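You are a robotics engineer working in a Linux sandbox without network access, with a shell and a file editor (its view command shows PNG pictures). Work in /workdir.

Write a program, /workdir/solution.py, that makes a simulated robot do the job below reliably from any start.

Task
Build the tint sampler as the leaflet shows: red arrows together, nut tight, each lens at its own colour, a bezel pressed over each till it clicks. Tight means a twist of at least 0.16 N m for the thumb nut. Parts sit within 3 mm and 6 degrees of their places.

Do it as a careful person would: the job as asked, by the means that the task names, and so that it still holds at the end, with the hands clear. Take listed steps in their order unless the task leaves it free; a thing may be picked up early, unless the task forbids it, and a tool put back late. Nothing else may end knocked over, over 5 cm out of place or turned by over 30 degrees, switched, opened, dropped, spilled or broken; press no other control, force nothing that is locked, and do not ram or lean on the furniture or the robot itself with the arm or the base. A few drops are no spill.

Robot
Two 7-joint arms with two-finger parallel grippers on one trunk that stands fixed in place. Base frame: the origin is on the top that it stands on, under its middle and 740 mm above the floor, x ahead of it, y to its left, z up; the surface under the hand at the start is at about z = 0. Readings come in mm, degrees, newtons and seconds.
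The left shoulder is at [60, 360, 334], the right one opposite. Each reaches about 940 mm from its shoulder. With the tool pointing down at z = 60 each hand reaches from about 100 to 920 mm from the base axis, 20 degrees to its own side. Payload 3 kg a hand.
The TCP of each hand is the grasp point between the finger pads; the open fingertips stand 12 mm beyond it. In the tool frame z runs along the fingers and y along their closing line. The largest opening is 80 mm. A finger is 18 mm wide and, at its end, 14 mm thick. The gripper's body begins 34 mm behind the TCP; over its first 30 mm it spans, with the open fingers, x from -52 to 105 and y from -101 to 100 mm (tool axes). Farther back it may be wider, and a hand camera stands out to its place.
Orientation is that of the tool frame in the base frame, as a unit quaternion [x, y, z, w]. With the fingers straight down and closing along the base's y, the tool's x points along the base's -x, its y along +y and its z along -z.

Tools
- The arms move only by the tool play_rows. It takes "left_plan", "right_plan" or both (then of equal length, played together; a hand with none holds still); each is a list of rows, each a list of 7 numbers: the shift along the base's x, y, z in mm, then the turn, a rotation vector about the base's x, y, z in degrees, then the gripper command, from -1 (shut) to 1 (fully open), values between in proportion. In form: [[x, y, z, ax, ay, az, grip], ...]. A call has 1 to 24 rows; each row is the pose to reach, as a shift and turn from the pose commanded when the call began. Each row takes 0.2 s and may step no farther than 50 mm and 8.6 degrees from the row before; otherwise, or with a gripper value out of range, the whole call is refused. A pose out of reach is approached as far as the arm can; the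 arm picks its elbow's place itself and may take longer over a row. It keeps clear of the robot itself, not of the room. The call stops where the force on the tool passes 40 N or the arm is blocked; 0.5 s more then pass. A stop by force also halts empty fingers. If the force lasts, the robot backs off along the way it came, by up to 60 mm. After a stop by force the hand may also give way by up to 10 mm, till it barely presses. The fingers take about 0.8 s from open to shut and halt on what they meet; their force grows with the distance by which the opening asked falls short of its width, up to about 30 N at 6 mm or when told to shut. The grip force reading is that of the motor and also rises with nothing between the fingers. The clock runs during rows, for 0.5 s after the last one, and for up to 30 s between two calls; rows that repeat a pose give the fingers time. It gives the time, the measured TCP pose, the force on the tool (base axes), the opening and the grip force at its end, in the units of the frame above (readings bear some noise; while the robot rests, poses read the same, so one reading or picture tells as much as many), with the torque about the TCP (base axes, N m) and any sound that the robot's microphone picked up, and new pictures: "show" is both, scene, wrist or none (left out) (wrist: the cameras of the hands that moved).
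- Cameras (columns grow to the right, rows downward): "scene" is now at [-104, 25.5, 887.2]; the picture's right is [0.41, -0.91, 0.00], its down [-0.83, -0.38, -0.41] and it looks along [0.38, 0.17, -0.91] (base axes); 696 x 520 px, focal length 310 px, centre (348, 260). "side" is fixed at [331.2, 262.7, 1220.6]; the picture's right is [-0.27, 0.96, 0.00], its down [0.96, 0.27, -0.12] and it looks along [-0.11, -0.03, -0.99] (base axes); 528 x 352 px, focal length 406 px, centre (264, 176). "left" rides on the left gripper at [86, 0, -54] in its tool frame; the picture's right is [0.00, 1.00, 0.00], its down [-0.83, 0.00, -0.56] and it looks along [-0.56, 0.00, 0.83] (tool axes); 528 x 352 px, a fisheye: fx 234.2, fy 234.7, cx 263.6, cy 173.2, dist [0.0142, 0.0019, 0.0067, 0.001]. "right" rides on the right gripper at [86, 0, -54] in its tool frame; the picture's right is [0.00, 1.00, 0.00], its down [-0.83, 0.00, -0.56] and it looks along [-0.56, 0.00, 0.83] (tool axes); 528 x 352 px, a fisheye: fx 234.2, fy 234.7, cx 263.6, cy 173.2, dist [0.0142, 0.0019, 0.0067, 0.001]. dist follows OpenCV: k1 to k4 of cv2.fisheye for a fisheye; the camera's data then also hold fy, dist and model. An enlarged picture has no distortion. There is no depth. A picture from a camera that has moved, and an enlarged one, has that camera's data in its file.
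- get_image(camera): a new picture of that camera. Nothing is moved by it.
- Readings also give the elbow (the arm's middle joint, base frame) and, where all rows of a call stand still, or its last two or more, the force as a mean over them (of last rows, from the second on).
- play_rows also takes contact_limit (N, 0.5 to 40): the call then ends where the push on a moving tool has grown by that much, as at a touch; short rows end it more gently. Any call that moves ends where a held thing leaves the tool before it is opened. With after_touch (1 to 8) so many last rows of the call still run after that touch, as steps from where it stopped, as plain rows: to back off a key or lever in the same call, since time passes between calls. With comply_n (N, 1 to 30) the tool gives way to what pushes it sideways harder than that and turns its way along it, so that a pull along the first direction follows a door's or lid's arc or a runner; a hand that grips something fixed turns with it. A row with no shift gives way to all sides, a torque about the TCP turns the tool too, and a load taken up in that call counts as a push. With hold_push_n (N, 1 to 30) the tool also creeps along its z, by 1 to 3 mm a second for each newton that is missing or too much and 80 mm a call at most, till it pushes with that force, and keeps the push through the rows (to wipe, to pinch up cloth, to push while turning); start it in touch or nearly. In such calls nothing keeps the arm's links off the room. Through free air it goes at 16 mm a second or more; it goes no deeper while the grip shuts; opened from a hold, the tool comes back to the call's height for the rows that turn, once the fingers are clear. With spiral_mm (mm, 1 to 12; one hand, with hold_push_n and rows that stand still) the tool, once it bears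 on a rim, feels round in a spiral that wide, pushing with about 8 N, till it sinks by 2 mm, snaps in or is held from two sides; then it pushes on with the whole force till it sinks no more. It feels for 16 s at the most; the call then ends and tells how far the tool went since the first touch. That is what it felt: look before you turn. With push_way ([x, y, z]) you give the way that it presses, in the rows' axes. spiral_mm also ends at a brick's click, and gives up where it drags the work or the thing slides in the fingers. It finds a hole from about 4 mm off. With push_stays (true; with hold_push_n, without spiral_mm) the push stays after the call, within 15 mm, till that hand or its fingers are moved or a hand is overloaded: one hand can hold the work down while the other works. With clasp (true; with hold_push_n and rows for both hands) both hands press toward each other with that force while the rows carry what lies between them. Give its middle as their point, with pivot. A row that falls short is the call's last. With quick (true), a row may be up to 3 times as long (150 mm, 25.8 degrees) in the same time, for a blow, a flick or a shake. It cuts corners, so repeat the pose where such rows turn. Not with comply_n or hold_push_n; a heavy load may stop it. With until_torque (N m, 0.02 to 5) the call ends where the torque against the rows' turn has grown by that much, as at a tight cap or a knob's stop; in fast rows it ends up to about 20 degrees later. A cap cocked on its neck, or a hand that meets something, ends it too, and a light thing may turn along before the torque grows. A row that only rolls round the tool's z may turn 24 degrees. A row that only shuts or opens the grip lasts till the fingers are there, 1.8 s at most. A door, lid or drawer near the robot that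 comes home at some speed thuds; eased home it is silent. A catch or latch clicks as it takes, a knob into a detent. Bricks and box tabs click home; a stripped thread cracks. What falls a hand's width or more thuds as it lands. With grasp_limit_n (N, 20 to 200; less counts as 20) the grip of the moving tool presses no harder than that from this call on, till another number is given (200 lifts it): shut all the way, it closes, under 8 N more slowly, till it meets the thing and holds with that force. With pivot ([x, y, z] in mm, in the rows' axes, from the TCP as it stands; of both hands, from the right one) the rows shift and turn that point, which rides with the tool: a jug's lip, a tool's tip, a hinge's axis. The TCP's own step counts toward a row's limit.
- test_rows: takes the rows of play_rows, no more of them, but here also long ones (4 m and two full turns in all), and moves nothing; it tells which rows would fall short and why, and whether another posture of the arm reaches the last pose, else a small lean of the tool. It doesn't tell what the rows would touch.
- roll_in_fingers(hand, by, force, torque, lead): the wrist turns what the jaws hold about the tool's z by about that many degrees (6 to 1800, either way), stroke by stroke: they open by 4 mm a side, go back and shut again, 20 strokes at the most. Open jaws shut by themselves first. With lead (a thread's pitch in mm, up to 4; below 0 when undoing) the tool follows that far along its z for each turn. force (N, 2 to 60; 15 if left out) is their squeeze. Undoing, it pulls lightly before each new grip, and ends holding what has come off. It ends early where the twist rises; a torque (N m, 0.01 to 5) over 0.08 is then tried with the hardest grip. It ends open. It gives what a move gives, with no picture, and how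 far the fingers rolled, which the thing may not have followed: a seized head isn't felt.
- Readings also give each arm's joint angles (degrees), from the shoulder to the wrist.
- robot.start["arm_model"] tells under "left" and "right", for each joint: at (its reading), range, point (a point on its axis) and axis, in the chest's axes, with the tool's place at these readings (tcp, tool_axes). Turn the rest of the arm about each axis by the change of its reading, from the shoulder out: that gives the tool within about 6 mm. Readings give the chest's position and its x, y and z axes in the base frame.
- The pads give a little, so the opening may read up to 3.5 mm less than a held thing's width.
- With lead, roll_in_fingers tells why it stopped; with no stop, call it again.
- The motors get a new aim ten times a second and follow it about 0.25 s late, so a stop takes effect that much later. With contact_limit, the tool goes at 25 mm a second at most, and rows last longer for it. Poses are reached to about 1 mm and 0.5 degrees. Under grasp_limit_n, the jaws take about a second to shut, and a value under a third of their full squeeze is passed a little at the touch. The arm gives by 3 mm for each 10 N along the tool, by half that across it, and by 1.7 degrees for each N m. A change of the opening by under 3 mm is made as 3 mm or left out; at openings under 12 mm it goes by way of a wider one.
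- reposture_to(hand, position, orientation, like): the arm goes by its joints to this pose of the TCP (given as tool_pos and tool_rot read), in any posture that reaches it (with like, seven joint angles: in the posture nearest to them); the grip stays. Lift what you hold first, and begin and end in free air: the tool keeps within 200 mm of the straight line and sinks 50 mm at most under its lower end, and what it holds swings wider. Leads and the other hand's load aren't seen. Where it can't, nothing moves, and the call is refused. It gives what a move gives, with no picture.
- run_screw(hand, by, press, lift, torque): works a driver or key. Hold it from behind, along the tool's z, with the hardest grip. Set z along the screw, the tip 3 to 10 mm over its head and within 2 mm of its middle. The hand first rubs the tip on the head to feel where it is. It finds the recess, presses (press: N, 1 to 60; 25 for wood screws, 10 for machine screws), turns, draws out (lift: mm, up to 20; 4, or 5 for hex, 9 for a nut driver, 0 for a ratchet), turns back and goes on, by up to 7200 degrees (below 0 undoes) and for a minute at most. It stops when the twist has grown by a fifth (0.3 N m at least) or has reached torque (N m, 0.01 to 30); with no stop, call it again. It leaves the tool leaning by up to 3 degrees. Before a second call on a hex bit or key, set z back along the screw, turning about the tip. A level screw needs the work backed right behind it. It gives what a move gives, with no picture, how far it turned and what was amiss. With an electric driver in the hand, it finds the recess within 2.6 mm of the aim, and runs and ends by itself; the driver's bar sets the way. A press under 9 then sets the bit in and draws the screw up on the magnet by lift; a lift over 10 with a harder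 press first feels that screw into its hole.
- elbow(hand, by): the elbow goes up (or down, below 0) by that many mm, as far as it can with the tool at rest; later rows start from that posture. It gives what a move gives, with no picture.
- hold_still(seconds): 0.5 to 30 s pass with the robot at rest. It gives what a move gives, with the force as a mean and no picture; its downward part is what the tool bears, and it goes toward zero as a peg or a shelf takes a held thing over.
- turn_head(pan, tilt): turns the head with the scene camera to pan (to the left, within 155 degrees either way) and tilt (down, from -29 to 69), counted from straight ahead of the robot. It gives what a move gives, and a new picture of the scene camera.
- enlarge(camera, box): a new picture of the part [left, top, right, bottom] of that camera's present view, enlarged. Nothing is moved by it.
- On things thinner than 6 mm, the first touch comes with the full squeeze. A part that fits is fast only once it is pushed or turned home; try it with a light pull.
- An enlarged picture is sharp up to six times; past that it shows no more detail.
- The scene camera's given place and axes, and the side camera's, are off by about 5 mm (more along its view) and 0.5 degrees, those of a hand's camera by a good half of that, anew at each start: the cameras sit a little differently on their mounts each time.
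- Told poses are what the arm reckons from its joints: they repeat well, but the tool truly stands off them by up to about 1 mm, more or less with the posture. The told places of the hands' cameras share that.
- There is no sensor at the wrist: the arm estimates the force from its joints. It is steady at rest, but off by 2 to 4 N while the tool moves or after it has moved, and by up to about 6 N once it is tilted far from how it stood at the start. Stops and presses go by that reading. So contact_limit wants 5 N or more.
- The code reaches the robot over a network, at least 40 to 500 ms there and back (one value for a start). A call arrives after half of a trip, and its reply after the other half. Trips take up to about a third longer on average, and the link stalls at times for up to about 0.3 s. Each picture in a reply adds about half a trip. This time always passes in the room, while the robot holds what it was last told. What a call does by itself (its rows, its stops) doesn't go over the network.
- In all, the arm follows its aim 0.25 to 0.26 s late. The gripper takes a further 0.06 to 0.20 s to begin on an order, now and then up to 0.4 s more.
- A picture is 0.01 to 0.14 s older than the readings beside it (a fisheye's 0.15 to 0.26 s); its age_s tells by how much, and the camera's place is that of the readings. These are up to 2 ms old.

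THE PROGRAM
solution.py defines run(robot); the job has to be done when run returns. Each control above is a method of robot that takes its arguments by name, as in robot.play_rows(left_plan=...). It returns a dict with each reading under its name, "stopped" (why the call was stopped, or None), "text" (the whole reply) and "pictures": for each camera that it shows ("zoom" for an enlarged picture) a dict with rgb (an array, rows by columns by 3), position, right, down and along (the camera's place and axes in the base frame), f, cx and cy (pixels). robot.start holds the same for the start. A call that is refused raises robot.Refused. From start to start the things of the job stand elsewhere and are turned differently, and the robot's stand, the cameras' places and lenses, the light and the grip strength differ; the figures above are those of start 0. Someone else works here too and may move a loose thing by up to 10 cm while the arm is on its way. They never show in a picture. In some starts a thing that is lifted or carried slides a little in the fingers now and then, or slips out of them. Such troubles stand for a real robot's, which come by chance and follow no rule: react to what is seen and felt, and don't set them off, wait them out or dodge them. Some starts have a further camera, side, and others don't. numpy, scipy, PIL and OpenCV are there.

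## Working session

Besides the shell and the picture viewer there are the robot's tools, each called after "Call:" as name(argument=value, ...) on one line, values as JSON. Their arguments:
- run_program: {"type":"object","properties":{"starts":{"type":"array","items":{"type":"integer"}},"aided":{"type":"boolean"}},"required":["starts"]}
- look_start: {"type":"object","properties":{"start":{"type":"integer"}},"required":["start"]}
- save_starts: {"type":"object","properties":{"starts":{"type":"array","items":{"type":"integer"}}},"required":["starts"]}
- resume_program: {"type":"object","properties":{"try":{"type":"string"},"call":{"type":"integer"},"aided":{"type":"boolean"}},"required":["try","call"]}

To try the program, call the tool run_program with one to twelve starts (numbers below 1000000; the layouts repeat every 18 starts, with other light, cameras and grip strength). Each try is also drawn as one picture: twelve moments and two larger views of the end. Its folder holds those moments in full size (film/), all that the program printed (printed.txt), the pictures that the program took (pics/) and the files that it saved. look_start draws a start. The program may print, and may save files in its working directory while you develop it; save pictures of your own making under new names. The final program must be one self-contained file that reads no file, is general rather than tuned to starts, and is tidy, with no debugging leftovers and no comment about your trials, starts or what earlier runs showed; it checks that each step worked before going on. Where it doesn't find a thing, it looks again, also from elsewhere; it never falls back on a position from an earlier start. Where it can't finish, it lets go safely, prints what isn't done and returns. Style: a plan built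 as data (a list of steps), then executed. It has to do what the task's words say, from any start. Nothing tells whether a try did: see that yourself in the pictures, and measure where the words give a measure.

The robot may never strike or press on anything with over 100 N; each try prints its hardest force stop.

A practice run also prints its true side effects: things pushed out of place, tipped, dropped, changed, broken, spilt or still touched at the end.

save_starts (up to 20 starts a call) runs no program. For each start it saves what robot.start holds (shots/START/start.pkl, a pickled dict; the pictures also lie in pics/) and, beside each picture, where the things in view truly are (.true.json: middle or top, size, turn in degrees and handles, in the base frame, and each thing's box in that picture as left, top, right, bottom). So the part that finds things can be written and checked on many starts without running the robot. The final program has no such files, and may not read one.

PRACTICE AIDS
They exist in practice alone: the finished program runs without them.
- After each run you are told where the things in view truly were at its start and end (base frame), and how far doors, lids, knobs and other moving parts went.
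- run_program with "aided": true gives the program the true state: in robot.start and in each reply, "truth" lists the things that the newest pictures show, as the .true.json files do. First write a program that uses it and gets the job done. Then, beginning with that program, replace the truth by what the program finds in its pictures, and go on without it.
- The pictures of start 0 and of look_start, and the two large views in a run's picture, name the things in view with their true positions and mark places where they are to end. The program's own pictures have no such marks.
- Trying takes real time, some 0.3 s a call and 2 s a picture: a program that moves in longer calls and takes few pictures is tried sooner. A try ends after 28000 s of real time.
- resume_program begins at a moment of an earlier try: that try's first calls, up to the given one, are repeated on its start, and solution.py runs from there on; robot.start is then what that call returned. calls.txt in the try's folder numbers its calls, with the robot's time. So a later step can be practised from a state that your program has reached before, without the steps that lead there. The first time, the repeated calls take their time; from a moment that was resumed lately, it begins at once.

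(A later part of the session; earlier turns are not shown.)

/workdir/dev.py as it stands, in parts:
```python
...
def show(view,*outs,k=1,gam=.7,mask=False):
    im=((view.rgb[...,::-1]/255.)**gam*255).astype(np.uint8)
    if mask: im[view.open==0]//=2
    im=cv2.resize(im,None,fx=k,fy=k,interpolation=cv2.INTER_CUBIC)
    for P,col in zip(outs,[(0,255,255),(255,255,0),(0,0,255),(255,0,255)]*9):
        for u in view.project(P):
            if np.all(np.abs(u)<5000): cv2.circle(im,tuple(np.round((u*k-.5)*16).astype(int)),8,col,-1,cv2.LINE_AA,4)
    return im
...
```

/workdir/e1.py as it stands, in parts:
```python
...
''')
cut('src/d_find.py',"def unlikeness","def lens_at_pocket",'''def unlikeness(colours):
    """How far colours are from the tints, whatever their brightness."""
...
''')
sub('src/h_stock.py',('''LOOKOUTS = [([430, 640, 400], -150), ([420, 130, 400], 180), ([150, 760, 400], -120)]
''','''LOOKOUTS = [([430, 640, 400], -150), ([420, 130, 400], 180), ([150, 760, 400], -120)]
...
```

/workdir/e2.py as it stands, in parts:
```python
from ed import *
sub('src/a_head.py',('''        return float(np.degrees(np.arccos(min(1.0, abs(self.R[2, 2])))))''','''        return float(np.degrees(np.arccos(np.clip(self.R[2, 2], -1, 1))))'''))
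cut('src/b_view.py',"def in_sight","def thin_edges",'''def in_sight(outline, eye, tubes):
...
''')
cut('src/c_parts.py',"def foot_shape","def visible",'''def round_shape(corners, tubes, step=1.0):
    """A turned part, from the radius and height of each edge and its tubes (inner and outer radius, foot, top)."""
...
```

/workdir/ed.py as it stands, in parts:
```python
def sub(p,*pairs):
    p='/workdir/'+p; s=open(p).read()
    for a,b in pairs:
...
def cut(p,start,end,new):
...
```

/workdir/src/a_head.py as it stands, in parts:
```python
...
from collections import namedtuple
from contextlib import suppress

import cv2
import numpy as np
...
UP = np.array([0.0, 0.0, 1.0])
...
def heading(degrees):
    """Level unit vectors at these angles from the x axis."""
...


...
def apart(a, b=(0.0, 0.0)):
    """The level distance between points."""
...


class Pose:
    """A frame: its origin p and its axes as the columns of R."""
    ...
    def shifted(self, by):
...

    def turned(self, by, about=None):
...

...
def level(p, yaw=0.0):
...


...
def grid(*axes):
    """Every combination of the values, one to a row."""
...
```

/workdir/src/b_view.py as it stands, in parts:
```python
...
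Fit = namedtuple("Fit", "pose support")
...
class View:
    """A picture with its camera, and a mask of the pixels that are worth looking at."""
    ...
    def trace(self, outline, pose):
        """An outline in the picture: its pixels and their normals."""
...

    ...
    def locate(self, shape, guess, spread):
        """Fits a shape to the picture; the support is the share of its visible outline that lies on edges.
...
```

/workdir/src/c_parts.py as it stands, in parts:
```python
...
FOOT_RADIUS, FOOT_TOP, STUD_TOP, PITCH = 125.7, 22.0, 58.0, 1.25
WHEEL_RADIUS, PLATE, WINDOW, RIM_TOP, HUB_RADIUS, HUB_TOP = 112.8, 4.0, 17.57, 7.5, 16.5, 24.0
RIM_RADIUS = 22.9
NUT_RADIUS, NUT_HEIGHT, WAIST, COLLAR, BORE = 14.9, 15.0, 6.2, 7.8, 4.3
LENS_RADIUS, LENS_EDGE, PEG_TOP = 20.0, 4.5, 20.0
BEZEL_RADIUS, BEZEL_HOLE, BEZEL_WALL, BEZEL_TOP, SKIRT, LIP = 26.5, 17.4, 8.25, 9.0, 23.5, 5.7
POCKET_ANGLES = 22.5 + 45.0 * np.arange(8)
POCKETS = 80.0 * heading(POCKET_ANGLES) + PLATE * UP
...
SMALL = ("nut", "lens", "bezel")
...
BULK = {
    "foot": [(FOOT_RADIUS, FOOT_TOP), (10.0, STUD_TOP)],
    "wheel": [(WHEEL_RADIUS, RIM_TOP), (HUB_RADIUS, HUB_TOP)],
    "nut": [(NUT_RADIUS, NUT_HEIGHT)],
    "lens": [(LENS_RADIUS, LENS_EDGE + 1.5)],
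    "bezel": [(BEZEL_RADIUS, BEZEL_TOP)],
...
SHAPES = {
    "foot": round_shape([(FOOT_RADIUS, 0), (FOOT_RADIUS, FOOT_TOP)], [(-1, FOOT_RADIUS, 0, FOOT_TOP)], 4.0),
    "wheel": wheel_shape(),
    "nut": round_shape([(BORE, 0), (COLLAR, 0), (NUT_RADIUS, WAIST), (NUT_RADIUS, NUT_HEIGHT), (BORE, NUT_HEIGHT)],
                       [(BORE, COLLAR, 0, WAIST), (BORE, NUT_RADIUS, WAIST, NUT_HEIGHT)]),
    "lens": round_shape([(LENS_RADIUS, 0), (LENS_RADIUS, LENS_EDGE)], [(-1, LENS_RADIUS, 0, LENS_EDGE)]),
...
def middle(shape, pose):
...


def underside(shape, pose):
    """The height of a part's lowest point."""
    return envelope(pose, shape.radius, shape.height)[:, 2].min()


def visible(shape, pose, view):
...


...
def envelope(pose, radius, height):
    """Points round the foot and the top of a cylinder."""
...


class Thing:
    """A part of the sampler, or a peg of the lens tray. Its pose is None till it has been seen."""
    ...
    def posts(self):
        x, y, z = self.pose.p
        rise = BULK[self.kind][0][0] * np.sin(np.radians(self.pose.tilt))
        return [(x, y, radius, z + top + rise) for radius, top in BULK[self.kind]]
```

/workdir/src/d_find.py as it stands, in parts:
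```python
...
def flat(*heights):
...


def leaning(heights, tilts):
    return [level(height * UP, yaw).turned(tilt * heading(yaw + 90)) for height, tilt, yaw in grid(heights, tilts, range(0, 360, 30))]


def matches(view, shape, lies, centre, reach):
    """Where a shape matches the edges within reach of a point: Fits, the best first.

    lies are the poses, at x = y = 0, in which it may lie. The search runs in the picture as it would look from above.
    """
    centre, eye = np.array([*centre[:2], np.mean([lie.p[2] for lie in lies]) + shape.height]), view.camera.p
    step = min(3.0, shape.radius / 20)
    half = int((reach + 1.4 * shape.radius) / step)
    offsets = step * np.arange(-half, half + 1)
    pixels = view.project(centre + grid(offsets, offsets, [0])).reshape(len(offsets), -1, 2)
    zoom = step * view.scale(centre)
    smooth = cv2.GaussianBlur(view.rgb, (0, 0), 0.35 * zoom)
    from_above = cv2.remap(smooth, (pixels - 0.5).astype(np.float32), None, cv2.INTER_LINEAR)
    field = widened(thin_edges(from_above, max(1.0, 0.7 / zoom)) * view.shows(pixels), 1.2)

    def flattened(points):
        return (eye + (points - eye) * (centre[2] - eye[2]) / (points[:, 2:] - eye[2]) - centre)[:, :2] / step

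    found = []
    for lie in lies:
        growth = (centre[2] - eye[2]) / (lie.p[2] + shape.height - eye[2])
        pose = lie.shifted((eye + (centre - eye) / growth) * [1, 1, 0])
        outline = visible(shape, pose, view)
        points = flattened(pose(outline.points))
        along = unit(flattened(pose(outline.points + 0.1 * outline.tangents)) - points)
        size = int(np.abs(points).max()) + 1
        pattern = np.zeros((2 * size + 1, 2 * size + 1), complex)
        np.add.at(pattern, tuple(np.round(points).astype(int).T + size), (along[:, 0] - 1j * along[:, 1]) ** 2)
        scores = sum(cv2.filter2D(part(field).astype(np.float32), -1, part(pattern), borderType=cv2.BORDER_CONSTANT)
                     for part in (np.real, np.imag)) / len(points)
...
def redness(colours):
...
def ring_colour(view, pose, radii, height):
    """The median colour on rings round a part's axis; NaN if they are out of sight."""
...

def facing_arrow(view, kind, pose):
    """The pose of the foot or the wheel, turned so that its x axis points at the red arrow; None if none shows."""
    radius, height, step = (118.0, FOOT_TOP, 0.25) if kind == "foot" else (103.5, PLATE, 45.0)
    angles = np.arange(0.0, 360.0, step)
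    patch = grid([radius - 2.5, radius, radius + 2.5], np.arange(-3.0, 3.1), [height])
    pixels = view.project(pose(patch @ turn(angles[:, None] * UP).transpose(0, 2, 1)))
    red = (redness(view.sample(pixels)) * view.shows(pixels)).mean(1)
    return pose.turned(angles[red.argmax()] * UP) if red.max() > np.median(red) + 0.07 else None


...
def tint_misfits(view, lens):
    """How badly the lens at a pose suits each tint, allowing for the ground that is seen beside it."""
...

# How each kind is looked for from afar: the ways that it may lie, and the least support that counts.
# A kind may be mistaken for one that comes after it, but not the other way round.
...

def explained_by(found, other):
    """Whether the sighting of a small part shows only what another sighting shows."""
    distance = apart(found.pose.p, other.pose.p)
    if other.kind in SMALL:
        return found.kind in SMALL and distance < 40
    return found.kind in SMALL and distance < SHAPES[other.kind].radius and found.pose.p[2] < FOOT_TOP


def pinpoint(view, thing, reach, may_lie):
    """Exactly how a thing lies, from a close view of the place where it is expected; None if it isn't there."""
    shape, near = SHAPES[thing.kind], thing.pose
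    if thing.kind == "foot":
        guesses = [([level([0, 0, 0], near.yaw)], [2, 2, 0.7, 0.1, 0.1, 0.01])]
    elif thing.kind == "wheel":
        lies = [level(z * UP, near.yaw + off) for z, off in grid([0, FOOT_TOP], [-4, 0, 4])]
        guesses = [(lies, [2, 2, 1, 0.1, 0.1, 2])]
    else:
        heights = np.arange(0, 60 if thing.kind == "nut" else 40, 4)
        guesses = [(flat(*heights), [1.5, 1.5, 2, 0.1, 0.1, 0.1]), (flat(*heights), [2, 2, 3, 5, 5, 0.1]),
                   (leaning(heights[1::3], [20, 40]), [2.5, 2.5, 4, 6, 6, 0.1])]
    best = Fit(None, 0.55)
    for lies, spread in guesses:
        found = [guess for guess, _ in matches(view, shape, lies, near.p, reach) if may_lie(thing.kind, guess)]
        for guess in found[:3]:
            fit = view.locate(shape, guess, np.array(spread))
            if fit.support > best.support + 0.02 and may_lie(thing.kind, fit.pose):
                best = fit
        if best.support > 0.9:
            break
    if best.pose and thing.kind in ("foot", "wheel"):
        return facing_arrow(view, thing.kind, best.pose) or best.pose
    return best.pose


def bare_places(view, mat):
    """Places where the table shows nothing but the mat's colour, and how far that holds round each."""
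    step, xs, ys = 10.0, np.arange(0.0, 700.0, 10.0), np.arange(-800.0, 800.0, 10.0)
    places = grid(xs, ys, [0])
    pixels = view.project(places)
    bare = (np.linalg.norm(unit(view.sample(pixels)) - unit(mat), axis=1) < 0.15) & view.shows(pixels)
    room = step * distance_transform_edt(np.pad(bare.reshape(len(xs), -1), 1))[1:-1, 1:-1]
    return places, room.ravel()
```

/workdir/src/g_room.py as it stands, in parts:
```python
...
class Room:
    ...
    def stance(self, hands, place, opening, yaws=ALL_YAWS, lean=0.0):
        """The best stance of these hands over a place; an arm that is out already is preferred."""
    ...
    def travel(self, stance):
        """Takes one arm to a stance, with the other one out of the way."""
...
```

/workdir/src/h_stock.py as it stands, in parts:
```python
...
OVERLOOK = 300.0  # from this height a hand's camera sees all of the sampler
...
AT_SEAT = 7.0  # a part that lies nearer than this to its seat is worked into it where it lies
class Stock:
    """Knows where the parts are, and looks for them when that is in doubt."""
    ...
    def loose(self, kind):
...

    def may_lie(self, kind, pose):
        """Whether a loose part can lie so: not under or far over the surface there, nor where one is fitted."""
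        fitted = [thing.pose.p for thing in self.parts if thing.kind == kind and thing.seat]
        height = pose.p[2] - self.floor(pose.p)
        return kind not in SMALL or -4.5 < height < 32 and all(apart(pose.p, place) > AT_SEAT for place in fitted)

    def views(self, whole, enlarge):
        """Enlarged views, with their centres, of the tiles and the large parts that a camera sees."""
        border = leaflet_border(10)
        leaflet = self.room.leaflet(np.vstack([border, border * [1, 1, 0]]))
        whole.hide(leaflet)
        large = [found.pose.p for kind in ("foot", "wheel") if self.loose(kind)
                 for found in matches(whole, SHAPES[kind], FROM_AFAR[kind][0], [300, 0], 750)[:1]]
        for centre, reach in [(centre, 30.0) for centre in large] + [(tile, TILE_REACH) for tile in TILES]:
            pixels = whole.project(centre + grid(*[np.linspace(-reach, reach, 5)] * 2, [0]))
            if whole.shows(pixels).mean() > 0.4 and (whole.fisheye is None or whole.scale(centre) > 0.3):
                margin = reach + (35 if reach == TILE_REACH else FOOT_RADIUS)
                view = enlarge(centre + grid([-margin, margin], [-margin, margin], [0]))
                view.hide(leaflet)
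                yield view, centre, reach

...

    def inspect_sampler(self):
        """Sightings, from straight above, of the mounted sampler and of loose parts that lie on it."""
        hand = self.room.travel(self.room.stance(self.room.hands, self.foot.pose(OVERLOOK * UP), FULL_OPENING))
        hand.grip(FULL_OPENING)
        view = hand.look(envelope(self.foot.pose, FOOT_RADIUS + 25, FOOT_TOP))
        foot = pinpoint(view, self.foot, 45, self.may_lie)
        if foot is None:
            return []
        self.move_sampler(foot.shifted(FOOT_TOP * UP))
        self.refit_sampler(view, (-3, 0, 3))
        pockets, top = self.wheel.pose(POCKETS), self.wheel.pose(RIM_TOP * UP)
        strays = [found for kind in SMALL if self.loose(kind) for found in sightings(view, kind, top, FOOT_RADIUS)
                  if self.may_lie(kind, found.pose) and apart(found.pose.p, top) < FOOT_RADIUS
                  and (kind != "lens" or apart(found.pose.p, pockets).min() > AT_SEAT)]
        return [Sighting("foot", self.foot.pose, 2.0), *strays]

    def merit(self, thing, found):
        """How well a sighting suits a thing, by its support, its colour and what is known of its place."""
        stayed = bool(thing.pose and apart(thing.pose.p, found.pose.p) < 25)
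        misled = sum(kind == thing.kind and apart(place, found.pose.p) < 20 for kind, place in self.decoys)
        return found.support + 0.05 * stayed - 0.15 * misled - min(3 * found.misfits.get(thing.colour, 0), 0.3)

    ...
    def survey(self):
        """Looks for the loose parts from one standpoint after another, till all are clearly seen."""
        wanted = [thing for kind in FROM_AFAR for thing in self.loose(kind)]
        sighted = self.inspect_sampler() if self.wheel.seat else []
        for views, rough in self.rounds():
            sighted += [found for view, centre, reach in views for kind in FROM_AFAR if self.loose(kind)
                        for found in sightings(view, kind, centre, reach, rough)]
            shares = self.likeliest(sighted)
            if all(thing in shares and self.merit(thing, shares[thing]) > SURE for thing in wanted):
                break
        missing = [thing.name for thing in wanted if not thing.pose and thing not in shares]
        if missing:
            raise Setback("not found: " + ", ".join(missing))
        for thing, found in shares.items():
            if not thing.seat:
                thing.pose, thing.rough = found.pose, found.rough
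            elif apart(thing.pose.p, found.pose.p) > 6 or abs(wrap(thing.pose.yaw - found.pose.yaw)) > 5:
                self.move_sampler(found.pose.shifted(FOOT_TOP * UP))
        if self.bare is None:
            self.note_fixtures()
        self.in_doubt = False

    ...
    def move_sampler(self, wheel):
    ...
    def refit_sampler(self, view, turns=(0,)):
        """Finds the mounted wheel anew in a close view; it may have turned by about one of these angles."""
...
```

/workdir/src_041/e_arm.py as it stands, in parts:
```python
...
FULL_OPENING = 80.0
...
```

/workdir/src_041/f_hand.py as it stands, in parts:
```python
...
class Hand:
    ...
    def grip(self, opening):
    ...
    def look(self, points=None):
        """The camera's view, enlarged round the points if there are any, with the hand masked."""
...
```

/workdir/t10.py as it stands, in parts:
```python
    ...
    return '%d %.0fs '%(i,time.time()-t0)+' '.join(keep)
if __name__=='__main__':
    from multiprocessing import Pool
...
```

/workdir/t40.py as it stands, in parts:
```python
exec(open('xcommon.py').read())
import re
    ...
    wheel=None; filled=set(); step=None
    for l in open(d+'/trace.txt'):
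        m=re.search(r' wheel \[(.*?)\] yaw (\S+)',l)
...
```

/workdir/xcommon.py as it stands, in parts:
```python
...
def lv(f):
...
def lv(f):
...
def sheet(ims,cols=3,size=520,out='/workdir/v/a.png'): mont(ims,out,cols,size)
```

```bash
cd /workdir && cat > e3.py <<'E'
from ed import *
sub('src/c_parts.py',
("14.9, 15.0, 6.2, 7.8, 4.3","14.9, 15.0, 6.2, 8.0, 4.3"),
("8.25, 9.0, 23.5, 5.7","8.25, 9.0, 23.9, 5.7"),
("    return envelope(pose, shape.radius, shape.height)[:, 2].min()\n","    return pose(shape.outline.points)[:, 2].min()\n"),
("""        x, y, z = self.pose.p
        rise = BULK[self.kind][0][0] * np.sin(np.radians(self.pose.tilt))
        return [(x, y, radius, z + top + rise) for radius, top in BULK[self.kind]]
""","""        hulls = [(radius, envelope(self.pose, radius, top)) for radius, top in BULK[self.kind]]
        return [(*hull.mean(0)[:2], radius, hull[:, 2].max()) for radius, hull in hulls]
"""))
cut('src/d_find.py',"def leaning(","def matches(",'''def resting(kind, floors, tilts):
    """The poses over x = y = 0 in which a part lies on these floors with these tilts, to every side."""
    shape, poses = SHAPES[kind], []
    for floor, tilt in grid(floors, tilts):
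        for yaw in range(0, 360, 30 if tilt % 180 else 360):
            pose = level([0, 0, 0], yaw).turned(tilt * heading(yaw + 90))
            poses.append(pose.shifted(floor * UP - [*middle(shape, pose)[:2], underside(shape, pose)]))
    return poses


def slant(pose):
    """How far a part is from lying level, either side up."""
    return min(pose.tilt, 180 - pose.tilt)


''')
sub('src/d_find.py',
("""    centre, eye = np.array([*centre[:2], np.mean([lie.p[2] for lie in lies]) + shape.height]), view.camera.p
""","""    tops = [middle(shape, lie)[2] + shape.height / 2 for lie in lies]
    centre, eye = np.array([*centre[:2], np.mean(tops)]), view.camera.p
"""),
("""    for lie in lies:
        growth = (centre[2] - eye[2]) / (lie.p[2] + shape.height - eye[2])
""","""    for lie, top in zip(lies, tops):
        growth = (centre[2] - eye[2]) / (top - eye[2])
"""),
("""def facing_arrow(""",'''def is_red(view, nut):
    return redness(ring_colour(view, nut, [9.5, 11, 12.5], NUT_HEIGHT - 2)) > 0.15


def facing_arrow('''))
cut('src/d_find.py',"# How each kind is looked for from afar","def explained_by",'''# How each kind is looked for from afar: the ways that it lies at first, the further tilts that it may have after
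# a fall, and the least support that counts. A kind may be mistaken for one after it, but not the other way round.
FROM_AFAR = {
    "foot": (flat(0), [], 0.5),
    "wheel": ([level([0, 0, 0], yaw) for yaw in range(0, 45, 5)], [], 0.45),
    "nut": (flat(0), [90, 180], 0.5),
    "bezel": (resting("bezel", [0], [0, 25]), [45, 65, 90, 135, 160, 180], 0.58),
    "lens": (flat(0) + resting("lens", [-13], [40]), [20, 65], 0.52),
}
Sighting = namedtuple("Sighting", "kind pose support rough misfits", defaults=(False, {}))


def sightings(view, kind, centre, reach, rough=False, fallen=True):
    """All that looks like a thing of this kind within reach of a point, and lies about as high as that.

    The red of an arrow or of the nut leaves no doubt, and adds to the support.
    """
    shape, (lies, tilts, least) = SHAPES[kind], FROM_AFAR[kind]
    height = max(centre[2], PEG_TOP * (kind == "lens"))
    lies = [lie.shifted(height * UP) for lie in lies] + resting(kind, [centre[2]], tilts * fallen)
    fits = [Fit(pose, support - 0.002 * slant(pose)) for pose, support in matches(view, shape, lies, centre, reach)]
    found, seen = [], []
    for pose, support in sorted(fits, key=lambda fit: -fit.support):
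        if support < least or any(apart(pose.p, other) < 0.6 * shape.radius for other in seen):
            continue
        seen.append(pose.p)
        if kind in ("foot", "wheel"):
            pose = facing_arrow(view, kind, view.locate(shape, pose, np.array([3, 3, 0.5, 0.05, 0.05, 3])).pose)
        if pose and (kind != "nut" or is_red(view, pose)):
            support += 0.2 * (kind in ("foot", "wheel", "nut"))
            misfits = tint_misfits(view, pose) if kind == "lens" else {}
            found.append(Sighting(kind, level([*middle(shape, pose)[:2], height], pose.yaw), support, rough, misfits))
    return found


''')
cut('src/d_find.py',"def pinpoint(","def bare_places",'''def ways_to_lie(thing):
    """The ways that a thing may lie, in groups from the likeliest on, each with the spread of its guesses."""
    kind, yaw = thing.kind, thing.pose.yaw
    if kind == "foot":
        yield [level([0, 0, 0], yaw)], [2, 2, 0.7, 0.1, 0.1, 0.01]
    elif kind == "wheel":
        yield [level(z * UP, yaw + off) for z, off in grid([0, FOOT_TOP], [-4, 0, 4])], [2, 2, 1, 0.1, 0.1, 2]
    else:
        heights, floors = np.arange(0, 60 if kind == "nut" else 40, 4), [0, 13, 26]
        yield flat(*heights), [1.5, 1.5, 2, 0.1, 0.1, 0.1]
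        yield flat(*heights), [2, 2, 3, 5, 5, 0.1]
        yield resting(kind, floors, [17, 35, 55, 75]), [2.5, 2.5, 4, 6, 6, 0.1]
        if kind != "lens":
            yield resting(kind, heights, [180]), [2, 2, 3, 5, 5, 0.1]
            yield resting(kind, floors, [90, 115, 140, 160]), [2.5, 2.5, 4, 6, 6, 0.1]


def pinpoint(view, thing, reach, may_lie):
    """Exactly how a thing lies, from a close view of the place where it is expected; None if it isn't there."""
    shape, best = SHAPES[thing.kind], Fit(None, 0.55)
    for lies, spread in ways_to_lie(thing):
        found = (guess for guess, _ in matches(view, shape, lies, thing.pose.p, reach) if may_lie(view, thing, guess))
        for guess in islice(found, 3):
            fit = view.locate(shape, guess, np.array(spread))
            if fit.support > best.support + 0.02 and may_lie(view, thing, fit.pose):
                best = fit
        if best.support > 0.9:
            break
    if best.pose and thing.kind in ("foot", "wheel"):
        return facing_arrow(view, thing.kind, best.pose) or best.pose
    return best.pose


''')
sub('src/a_head.py',("from contextlib import suppress\n","from contextlib import suppress\nfrom itertools import islice\n"))
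cut('src/h_stock.py',"    def may_lie(","    def views(",'''    def may_lie(self, view, thing, pose):
        """Whether a small part can be at a pose in a view: it rests on something, and has its own colour there."""
        if thing.kind not in SMALL:
            return True
        shape, fitted = SHAPES[thing.kind], [part for part in self.parts if part.seat]
        place = middle(shape, pose)
        under = [post[3] for part in fitted for post in part.posts if apart(place, post) < post[2] + shape.radius]
        taken = any(part.kind == thing.kind and apart(place, part.pose.p) < AT_SEAT for part in fitted)
        if taken or not self.floor(place) - 4.5 < underside(shape, pose) < max([PEG_TOP, *under]) + 4.5:
            return False
        if thing.kind == "lens" and self.floor(place):
            return apart(place, self.wheel.pose.p) > HUB_RADIUS and tint_misfits(view, pose)[thing.colour] < 0.08
        return thing.kind != "nut" or is_red(view, pose)

''')
cut('src/h_stock.py',"    def inspect_sampler(","    def merit(",'''    def inspect_sampler(self):
        """Sightings, from straight above, of the mounted sampler and of loose parts that lie on it or beside it."""
        hand = self.room.travel(self.room.stance(self.room.hands, self.foot.pose(OVERLOOK * UP), FULL_OPENING))
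        hand.grip(FULL_OPENING)
        view = hand.look(envelope(self.foot.pose, FOOT_RADIUS + 60, FOOT_TOP))
        foot = pinpoint(view, self.foot, 45, self.may_lie)
        if foot is None:
            return []
        self.move_sampler(foot.shifted(FOOT_TOP * UP))
        self.refit_sampler(view, (-3, 0, 3))
        white = ring_colour(view, foot, [117, 120, 123], FOOT_TOP).min()
        vacant = [pocket for pocket in self.wheel.pose(POCKETS)
                  if ring_colour(view, Pose(pocket), [4, 8], 0).min() > 0.8 * white]
        strays = [found for kind in SMALL if self.loose(kind) for height in (0, FOOT_TOP + RIM_TOP)
                  for found in sightings(view, kind, foot(height * UP), FOOT_RADIUS + 40)
                  if (apart(found.pose.p, foot.p) < FOOT_RADIUS) == (height > 0)
                  and any(self.may_lie(view, thing, found.pose) for thing in self.loose(kind))
                  and not (kind == "lens" and any(apart(found.pose.p, pocket) < AT_SEAT for pocket in vacant))]
        return [Sighting("foot", self.foot.pose, 2.0), *strays]

''')
sub('src/h_stock.py',("for found in sightings(view, kind, centre, reach, rough)]","for found in sightings(view, kind, centre, reach, rough, fallen=self.bare is not None)]"))
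E
python e3.py && cat > t41.py <<'E'
# regression: close looks on recorded views
exec(open('xcommon.py').read())
import re,sys,time
class FakeRoom: things=[]
def stock_at(d,upto):
    s=Stock(None,FakeRoom()); lines=open(d+'/trace.txt').read().splitlines()
    order=['grey','brown','orange','yellow','green','blue','purple','pink']; step=None; nb=0
    for l in lines[:upto]:
        m=re.search(r'STEP .* the (\w+) lens',l)
        if m: step=m[1]
        m=re.search(r' (?:sight )?wheel \[(.*?)\] yaw (\S+)',l)
        if m:
            s.wheel.pose=level(np.array(m[1].split(),float),float(m[2]))
        m=re.search(r'FIT (.*?) \[',l)
        if m:
            n=m[1]
            if n=='wheel': s.wheel.seat=Pose([0,0,0])
            elif n=='foot': s.foot.seat=Pose(-22*UP)
            elif n=='nut': s.nut.seat=Pose(24*UP)
            elif n=='bezel': s.bezels[nb].seat=Pose(POCKETS[order.index(step)]); nb+=1
            else: s.lenses[n.split()[0]].seat=Pose(POCKETS[order.index(step)])
    if s.wheel.seat: s.move_sampler(s.wheel.pose)
    return s
def cases(pats):
    for pat in pats:
        for d in sorted(glob.glob(f'runs/{pat}*')):
            if not os.path.isdir(d): continue
            for i,l in enumerate(open(d+'/trace.txt').read().splitlines()):
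                m=re.search(r'sight (.*?) (None|\[(.*?)\] yaw (\S+) tilt (\S+)) was \[(.*?)\] \[(.*?)\] (v\d+_\w+)',l)
                if m: yield d,i,m
def redo(d,i,m):
    s=stock_at(d,i); name=m[1]; kind=name.split()[-1]
    th=Thing(kind,name.split()[0] if kind=='lens' else None,level(np.array(m[6].split(),float),float(m[4] or 0)))
    if kind=='nut': s.nut.seat=None
    v=lv(f'{d}/{m[8]}.pkl'); sup=[]; o=View.locate
    def loc(*a): f=o(*a); sup.append(f); return f
    View.locate=loc; t=time.time()
    try: p=pinpoint(v,th,35,s.may_lie)
    finally: View.locate=o
    best=[f.support for f in sup if f.pose is p]
    return v,p,(best or [0])[0],sup,time.time()-t
if __name__=='__main__':
  k=0
  for d,i,m in cases(sys.argv[2:]):
    if m[1] in('foot','wheel'): continue
    k+=1
    if k%2!=int(sys.argv[1]): continue
    v,p,s,sup,t=redo(d,i,m); old=m[3] and np.array(m[3].split(),float); so=max(eval('[%s]'%m[7]) or [0])
    diff = p is None or m[3] is None or np.abs(p.p-old).max()>1.0 or abs(p.tilt-float(m[5]))>3
    print('DIFF' if diff else 'same',d[5:],m[8],m[1],'old',old,m[5],so,'new',p and p.p,p and round(p.tilt,1),round(s,2),'t%.1f'%t,flush=True)
E
export OMP_NUM_THREADS=1 OPENBLAS_NUM_THREADS=1; (timeout 560 python t41.py 0 041_ > o0.txt 2>&1 & timeout 560 python t41.py 1 041_ > o1.txt 2>&1; wait); cat o0.txt o1.txt | grep -c same; cat o0.txt o1.txt | grep -v same | cut -c1-170 | sort | head -60
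```

```text
272
DIFF 041_start87 v044_bezel bezel old None None 0 new None None 0 t1.2
DIFF 041_start99 v031_lens grey lens old [ 344.54 -476.44   36.1 ] 0.9 0.77 new [ 288.92 -474.72   15.37] 47.7 0.86 t1.8
DIFF 041_start99 v032_lens grey lens old [ 349.17 -485.84   36.91] 0.7 0.74 new [ 332.29 -482.42   18.6 ] 12.5 0.58 t1.7
DIFF 041_start99 v033_lens grey lens old [ 317.37 -463.67   37.09] 0.0 0.81 new None None 0 t1.8
DIFF 041_start99 v034_lens grey lens old [ 343.66 -477.55   35.94] 0.8 0.77 new [ 304.97 -470.43   31.51] 48.9 0.76 t1.7
DIFF 041_start99 v035_lens grey lens old [ 347.8  -485.42   35.79] 1.5 0.73 new [ 345.93 -484.52   35.39] 79.4 0.64 t1.7
DIFF 041_start99 v036_lens grey lens old [ 313.72 -468.02   36.88] 0.6 0.77 new [ 323.88 -469.18   17.89] 18.1 0.65 t1.7
DIFF 041_start99 v037_lens grey lens old [ 303.48 -468.78   37.07] 0.0 0.75 new None None 0 t1.7
DIFF 041_start99 v038_lens grey lens old [ 301.16 -468.78   37.23] 0.0 0.73 new None None 0 t1.7
DIFF 041_start99 v039_lens grey lens old [ 339.71 -468.77   35.56] 1.0 0.75 new [ 301.68 -485.24   31.54] 53.2 0.82 t1.9
DIFF 041_start99 v040_lens grey lens old [ 345.74 -482.86   34.77] 3.0 0.71 new [ 345.67 -482.72   35.23] 75.5 0.67 t1.7
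DIFF 041_start99 v041_lens grey lens old [ 346.14 -485.35   34.09] 2.5 0.7 new None None 0 t1.8
DIFF 041_start99 v042_lens grey lens old [ 340.44 -493.54   35.24] 3.7 0.76 new [ 340.41 -493.64   35.73] 80.6 0.69 t1.7
```

```bash
cd /workdir && cat > t42.py <<'E'
import sys
exec(open('t41.py').read().split("if __name__")[0])
ims=[]
for a in sys.argv[1:]:
    run,ns=a.split(':')
    for d,i,m in cases([run]):
        if int(m[8][1:4]) in eval('[%s]'%ns):
            v,p,s,sup,t=redo(d,i,m); sh=SHAPES[m[1].split()[-1]]
            print(d[5:],m[8],p and p.p,p and round(p.tilt),round(s,2),[(round(f.support,2),round(f.pose.tilt)) for f in sup])
            ims.append(show(v,*([p(visible(sh,p,v).points)] if p else [])))
sheet(ims,min(len(ims),4),420 if len(ims)>3 else 560)
E
python t42.py 041_start99:31,34,39,42 041_start87:44 042_start1017:9,11 042_start1024:7,9,15 042_start1010:76,81 042_start1013:67,73 042_start1011:26
```

```text
041_start99 v031_lens [ 288.92 -474.72   15.37] 48 0.86 [(0.44, 0), (0.38, 0), (0.44, 0), (0.46, 3), (0.5, 3), (0.47, 3), (0.86, 48), (0.69, 48), (0.53, 18)]
041_start99 v034_lens [ 304.97 -470.43   31.51] 49 0.76 [(0.33, 0), (0.34, 0), (0.38, 0), (0.41, 7), (0.4, 5), (0.44, 7), (0.76, 49), (0.73, 48), (0.75, 48)]
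041_start99 v039_lens [ 301.68 -485.24   31.54] 53 0.82 [(0.46, 0), (0.41, 0), (0.41, 0), (0.61, 5), (0.42, 3), (0.47, 11), (0.63, 31), (0.82, 53), (0.51, 57)]
041_start99 v042_lens [ 340.41 -493.64   35.73] 81 0.69 [(0.48, 0), (0.42, 0), (0.43, 0), (0.54, 8), (0.51, 10), (0.54, 10), (0.54, 12), (0.69, 81), (0.57, 73)]
041_start87 v044_bezel None None 0 [(0.39, 48)]
042_start1017 v009_nut [ 491.69 -117.79   14.45] 179 0.88 [(0.78, 0), (0.42, 0), (0.33, 0), (0.83, 1), (0.72, 1), (0.53, 8), (0.56, 7), (0.61, 6), (0.6, 6), (0.88, 179), (0.88, 179), (0.87, 179), (0.83, 178), (0.82, 179), (0.82, 178)]
042_start1017 v011_nut [ 448.62 -196.89   14.78] 179 0.85 [(0.83, 0), (0.61, 0), (0.29, 0), (0.86, 0), (0.83, 1), (0.5, 7), (0.78, 1), (0.81, 1), (0.79, 1), (0.85, 179), (0.86, 179), (0.85, 179), (0.81, 178), (0.79, 178), (0.79, 179)]
042_start1024 v007_nut [415.95 180.83  25.96] 0 0.88 [(0.88, 0), (0.88, 0), (0.85, 0), (0.87, 1), (0.88, 0), (0.87, 0), (0.82, 1), (0.86, 1), (0.84, 1), (0.66, 179), (0.67, 179), (0.66, 179), (0.44, 162), (0.45, 93), (0.43, 161)]
042_start1024 v009_nut [352.18 122.48  23.23] 10 0.8 [(0.42, 0), (0.37, 0), (0.36, 0), (0.8, 10), (0.81, 10), (0.8, 11), (0.77, 11), (0.78, 11), (0.79, 11), (0.74, 170), (0.79, 170), (0.81, 170), (0.79, 170), (0.79, 170), (0.78, 170)]
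042_start1024 v015_nut [349.52 127.    43.96] 170 0.94 [(0.51, 0), (0.52, 0), (0.46, 0), (0.81, 9), (0.81, 9), (0.56, 3), (0.55, 22), (0.45, 11), (0.48, 12), (0.94, 170), (0.95, 170), (0.95, 170)]
042_start1010 v076_bezel [366.97 253.29  29.88] 6 0.92 [(0.45, 0), (0.45, 0), (0.46, 0), (0.92, 6), (0.93, 6), (0.93, 6)]
042_start1010 v081_bezel [264.25  32.33  15.04] 169 0.92 [(0.37, 0), (0.4, 0), (0.43, 0), (0.48, 3), (0.41, 1), (0.5, 3), (0.46, 19), (0.45, 18), (0.61, 11), (0.88, 169), (0.88, 169), (0.88, 169), (0.9, 169), (0.88, 169), (0.92, 169)]
042_start1013 v067_foot [358.88 161.34  -0.01] 0 0 [(1.0, 0)]
042_start1013 v073_bezel [285.58 124.24  36.29] 17 0.94 [(0.33, 0), (0.37, 0), (0.35, 0), (0.94, 17), (0.46, 13), (0.5, 16)]
042_start1011 v026_lens [314.9  109.18  35.08] 11 0.84 [(0.58, 0), (0.77, 8), (0.74, 12), (0.84, 11), (0.72, 7)]
```

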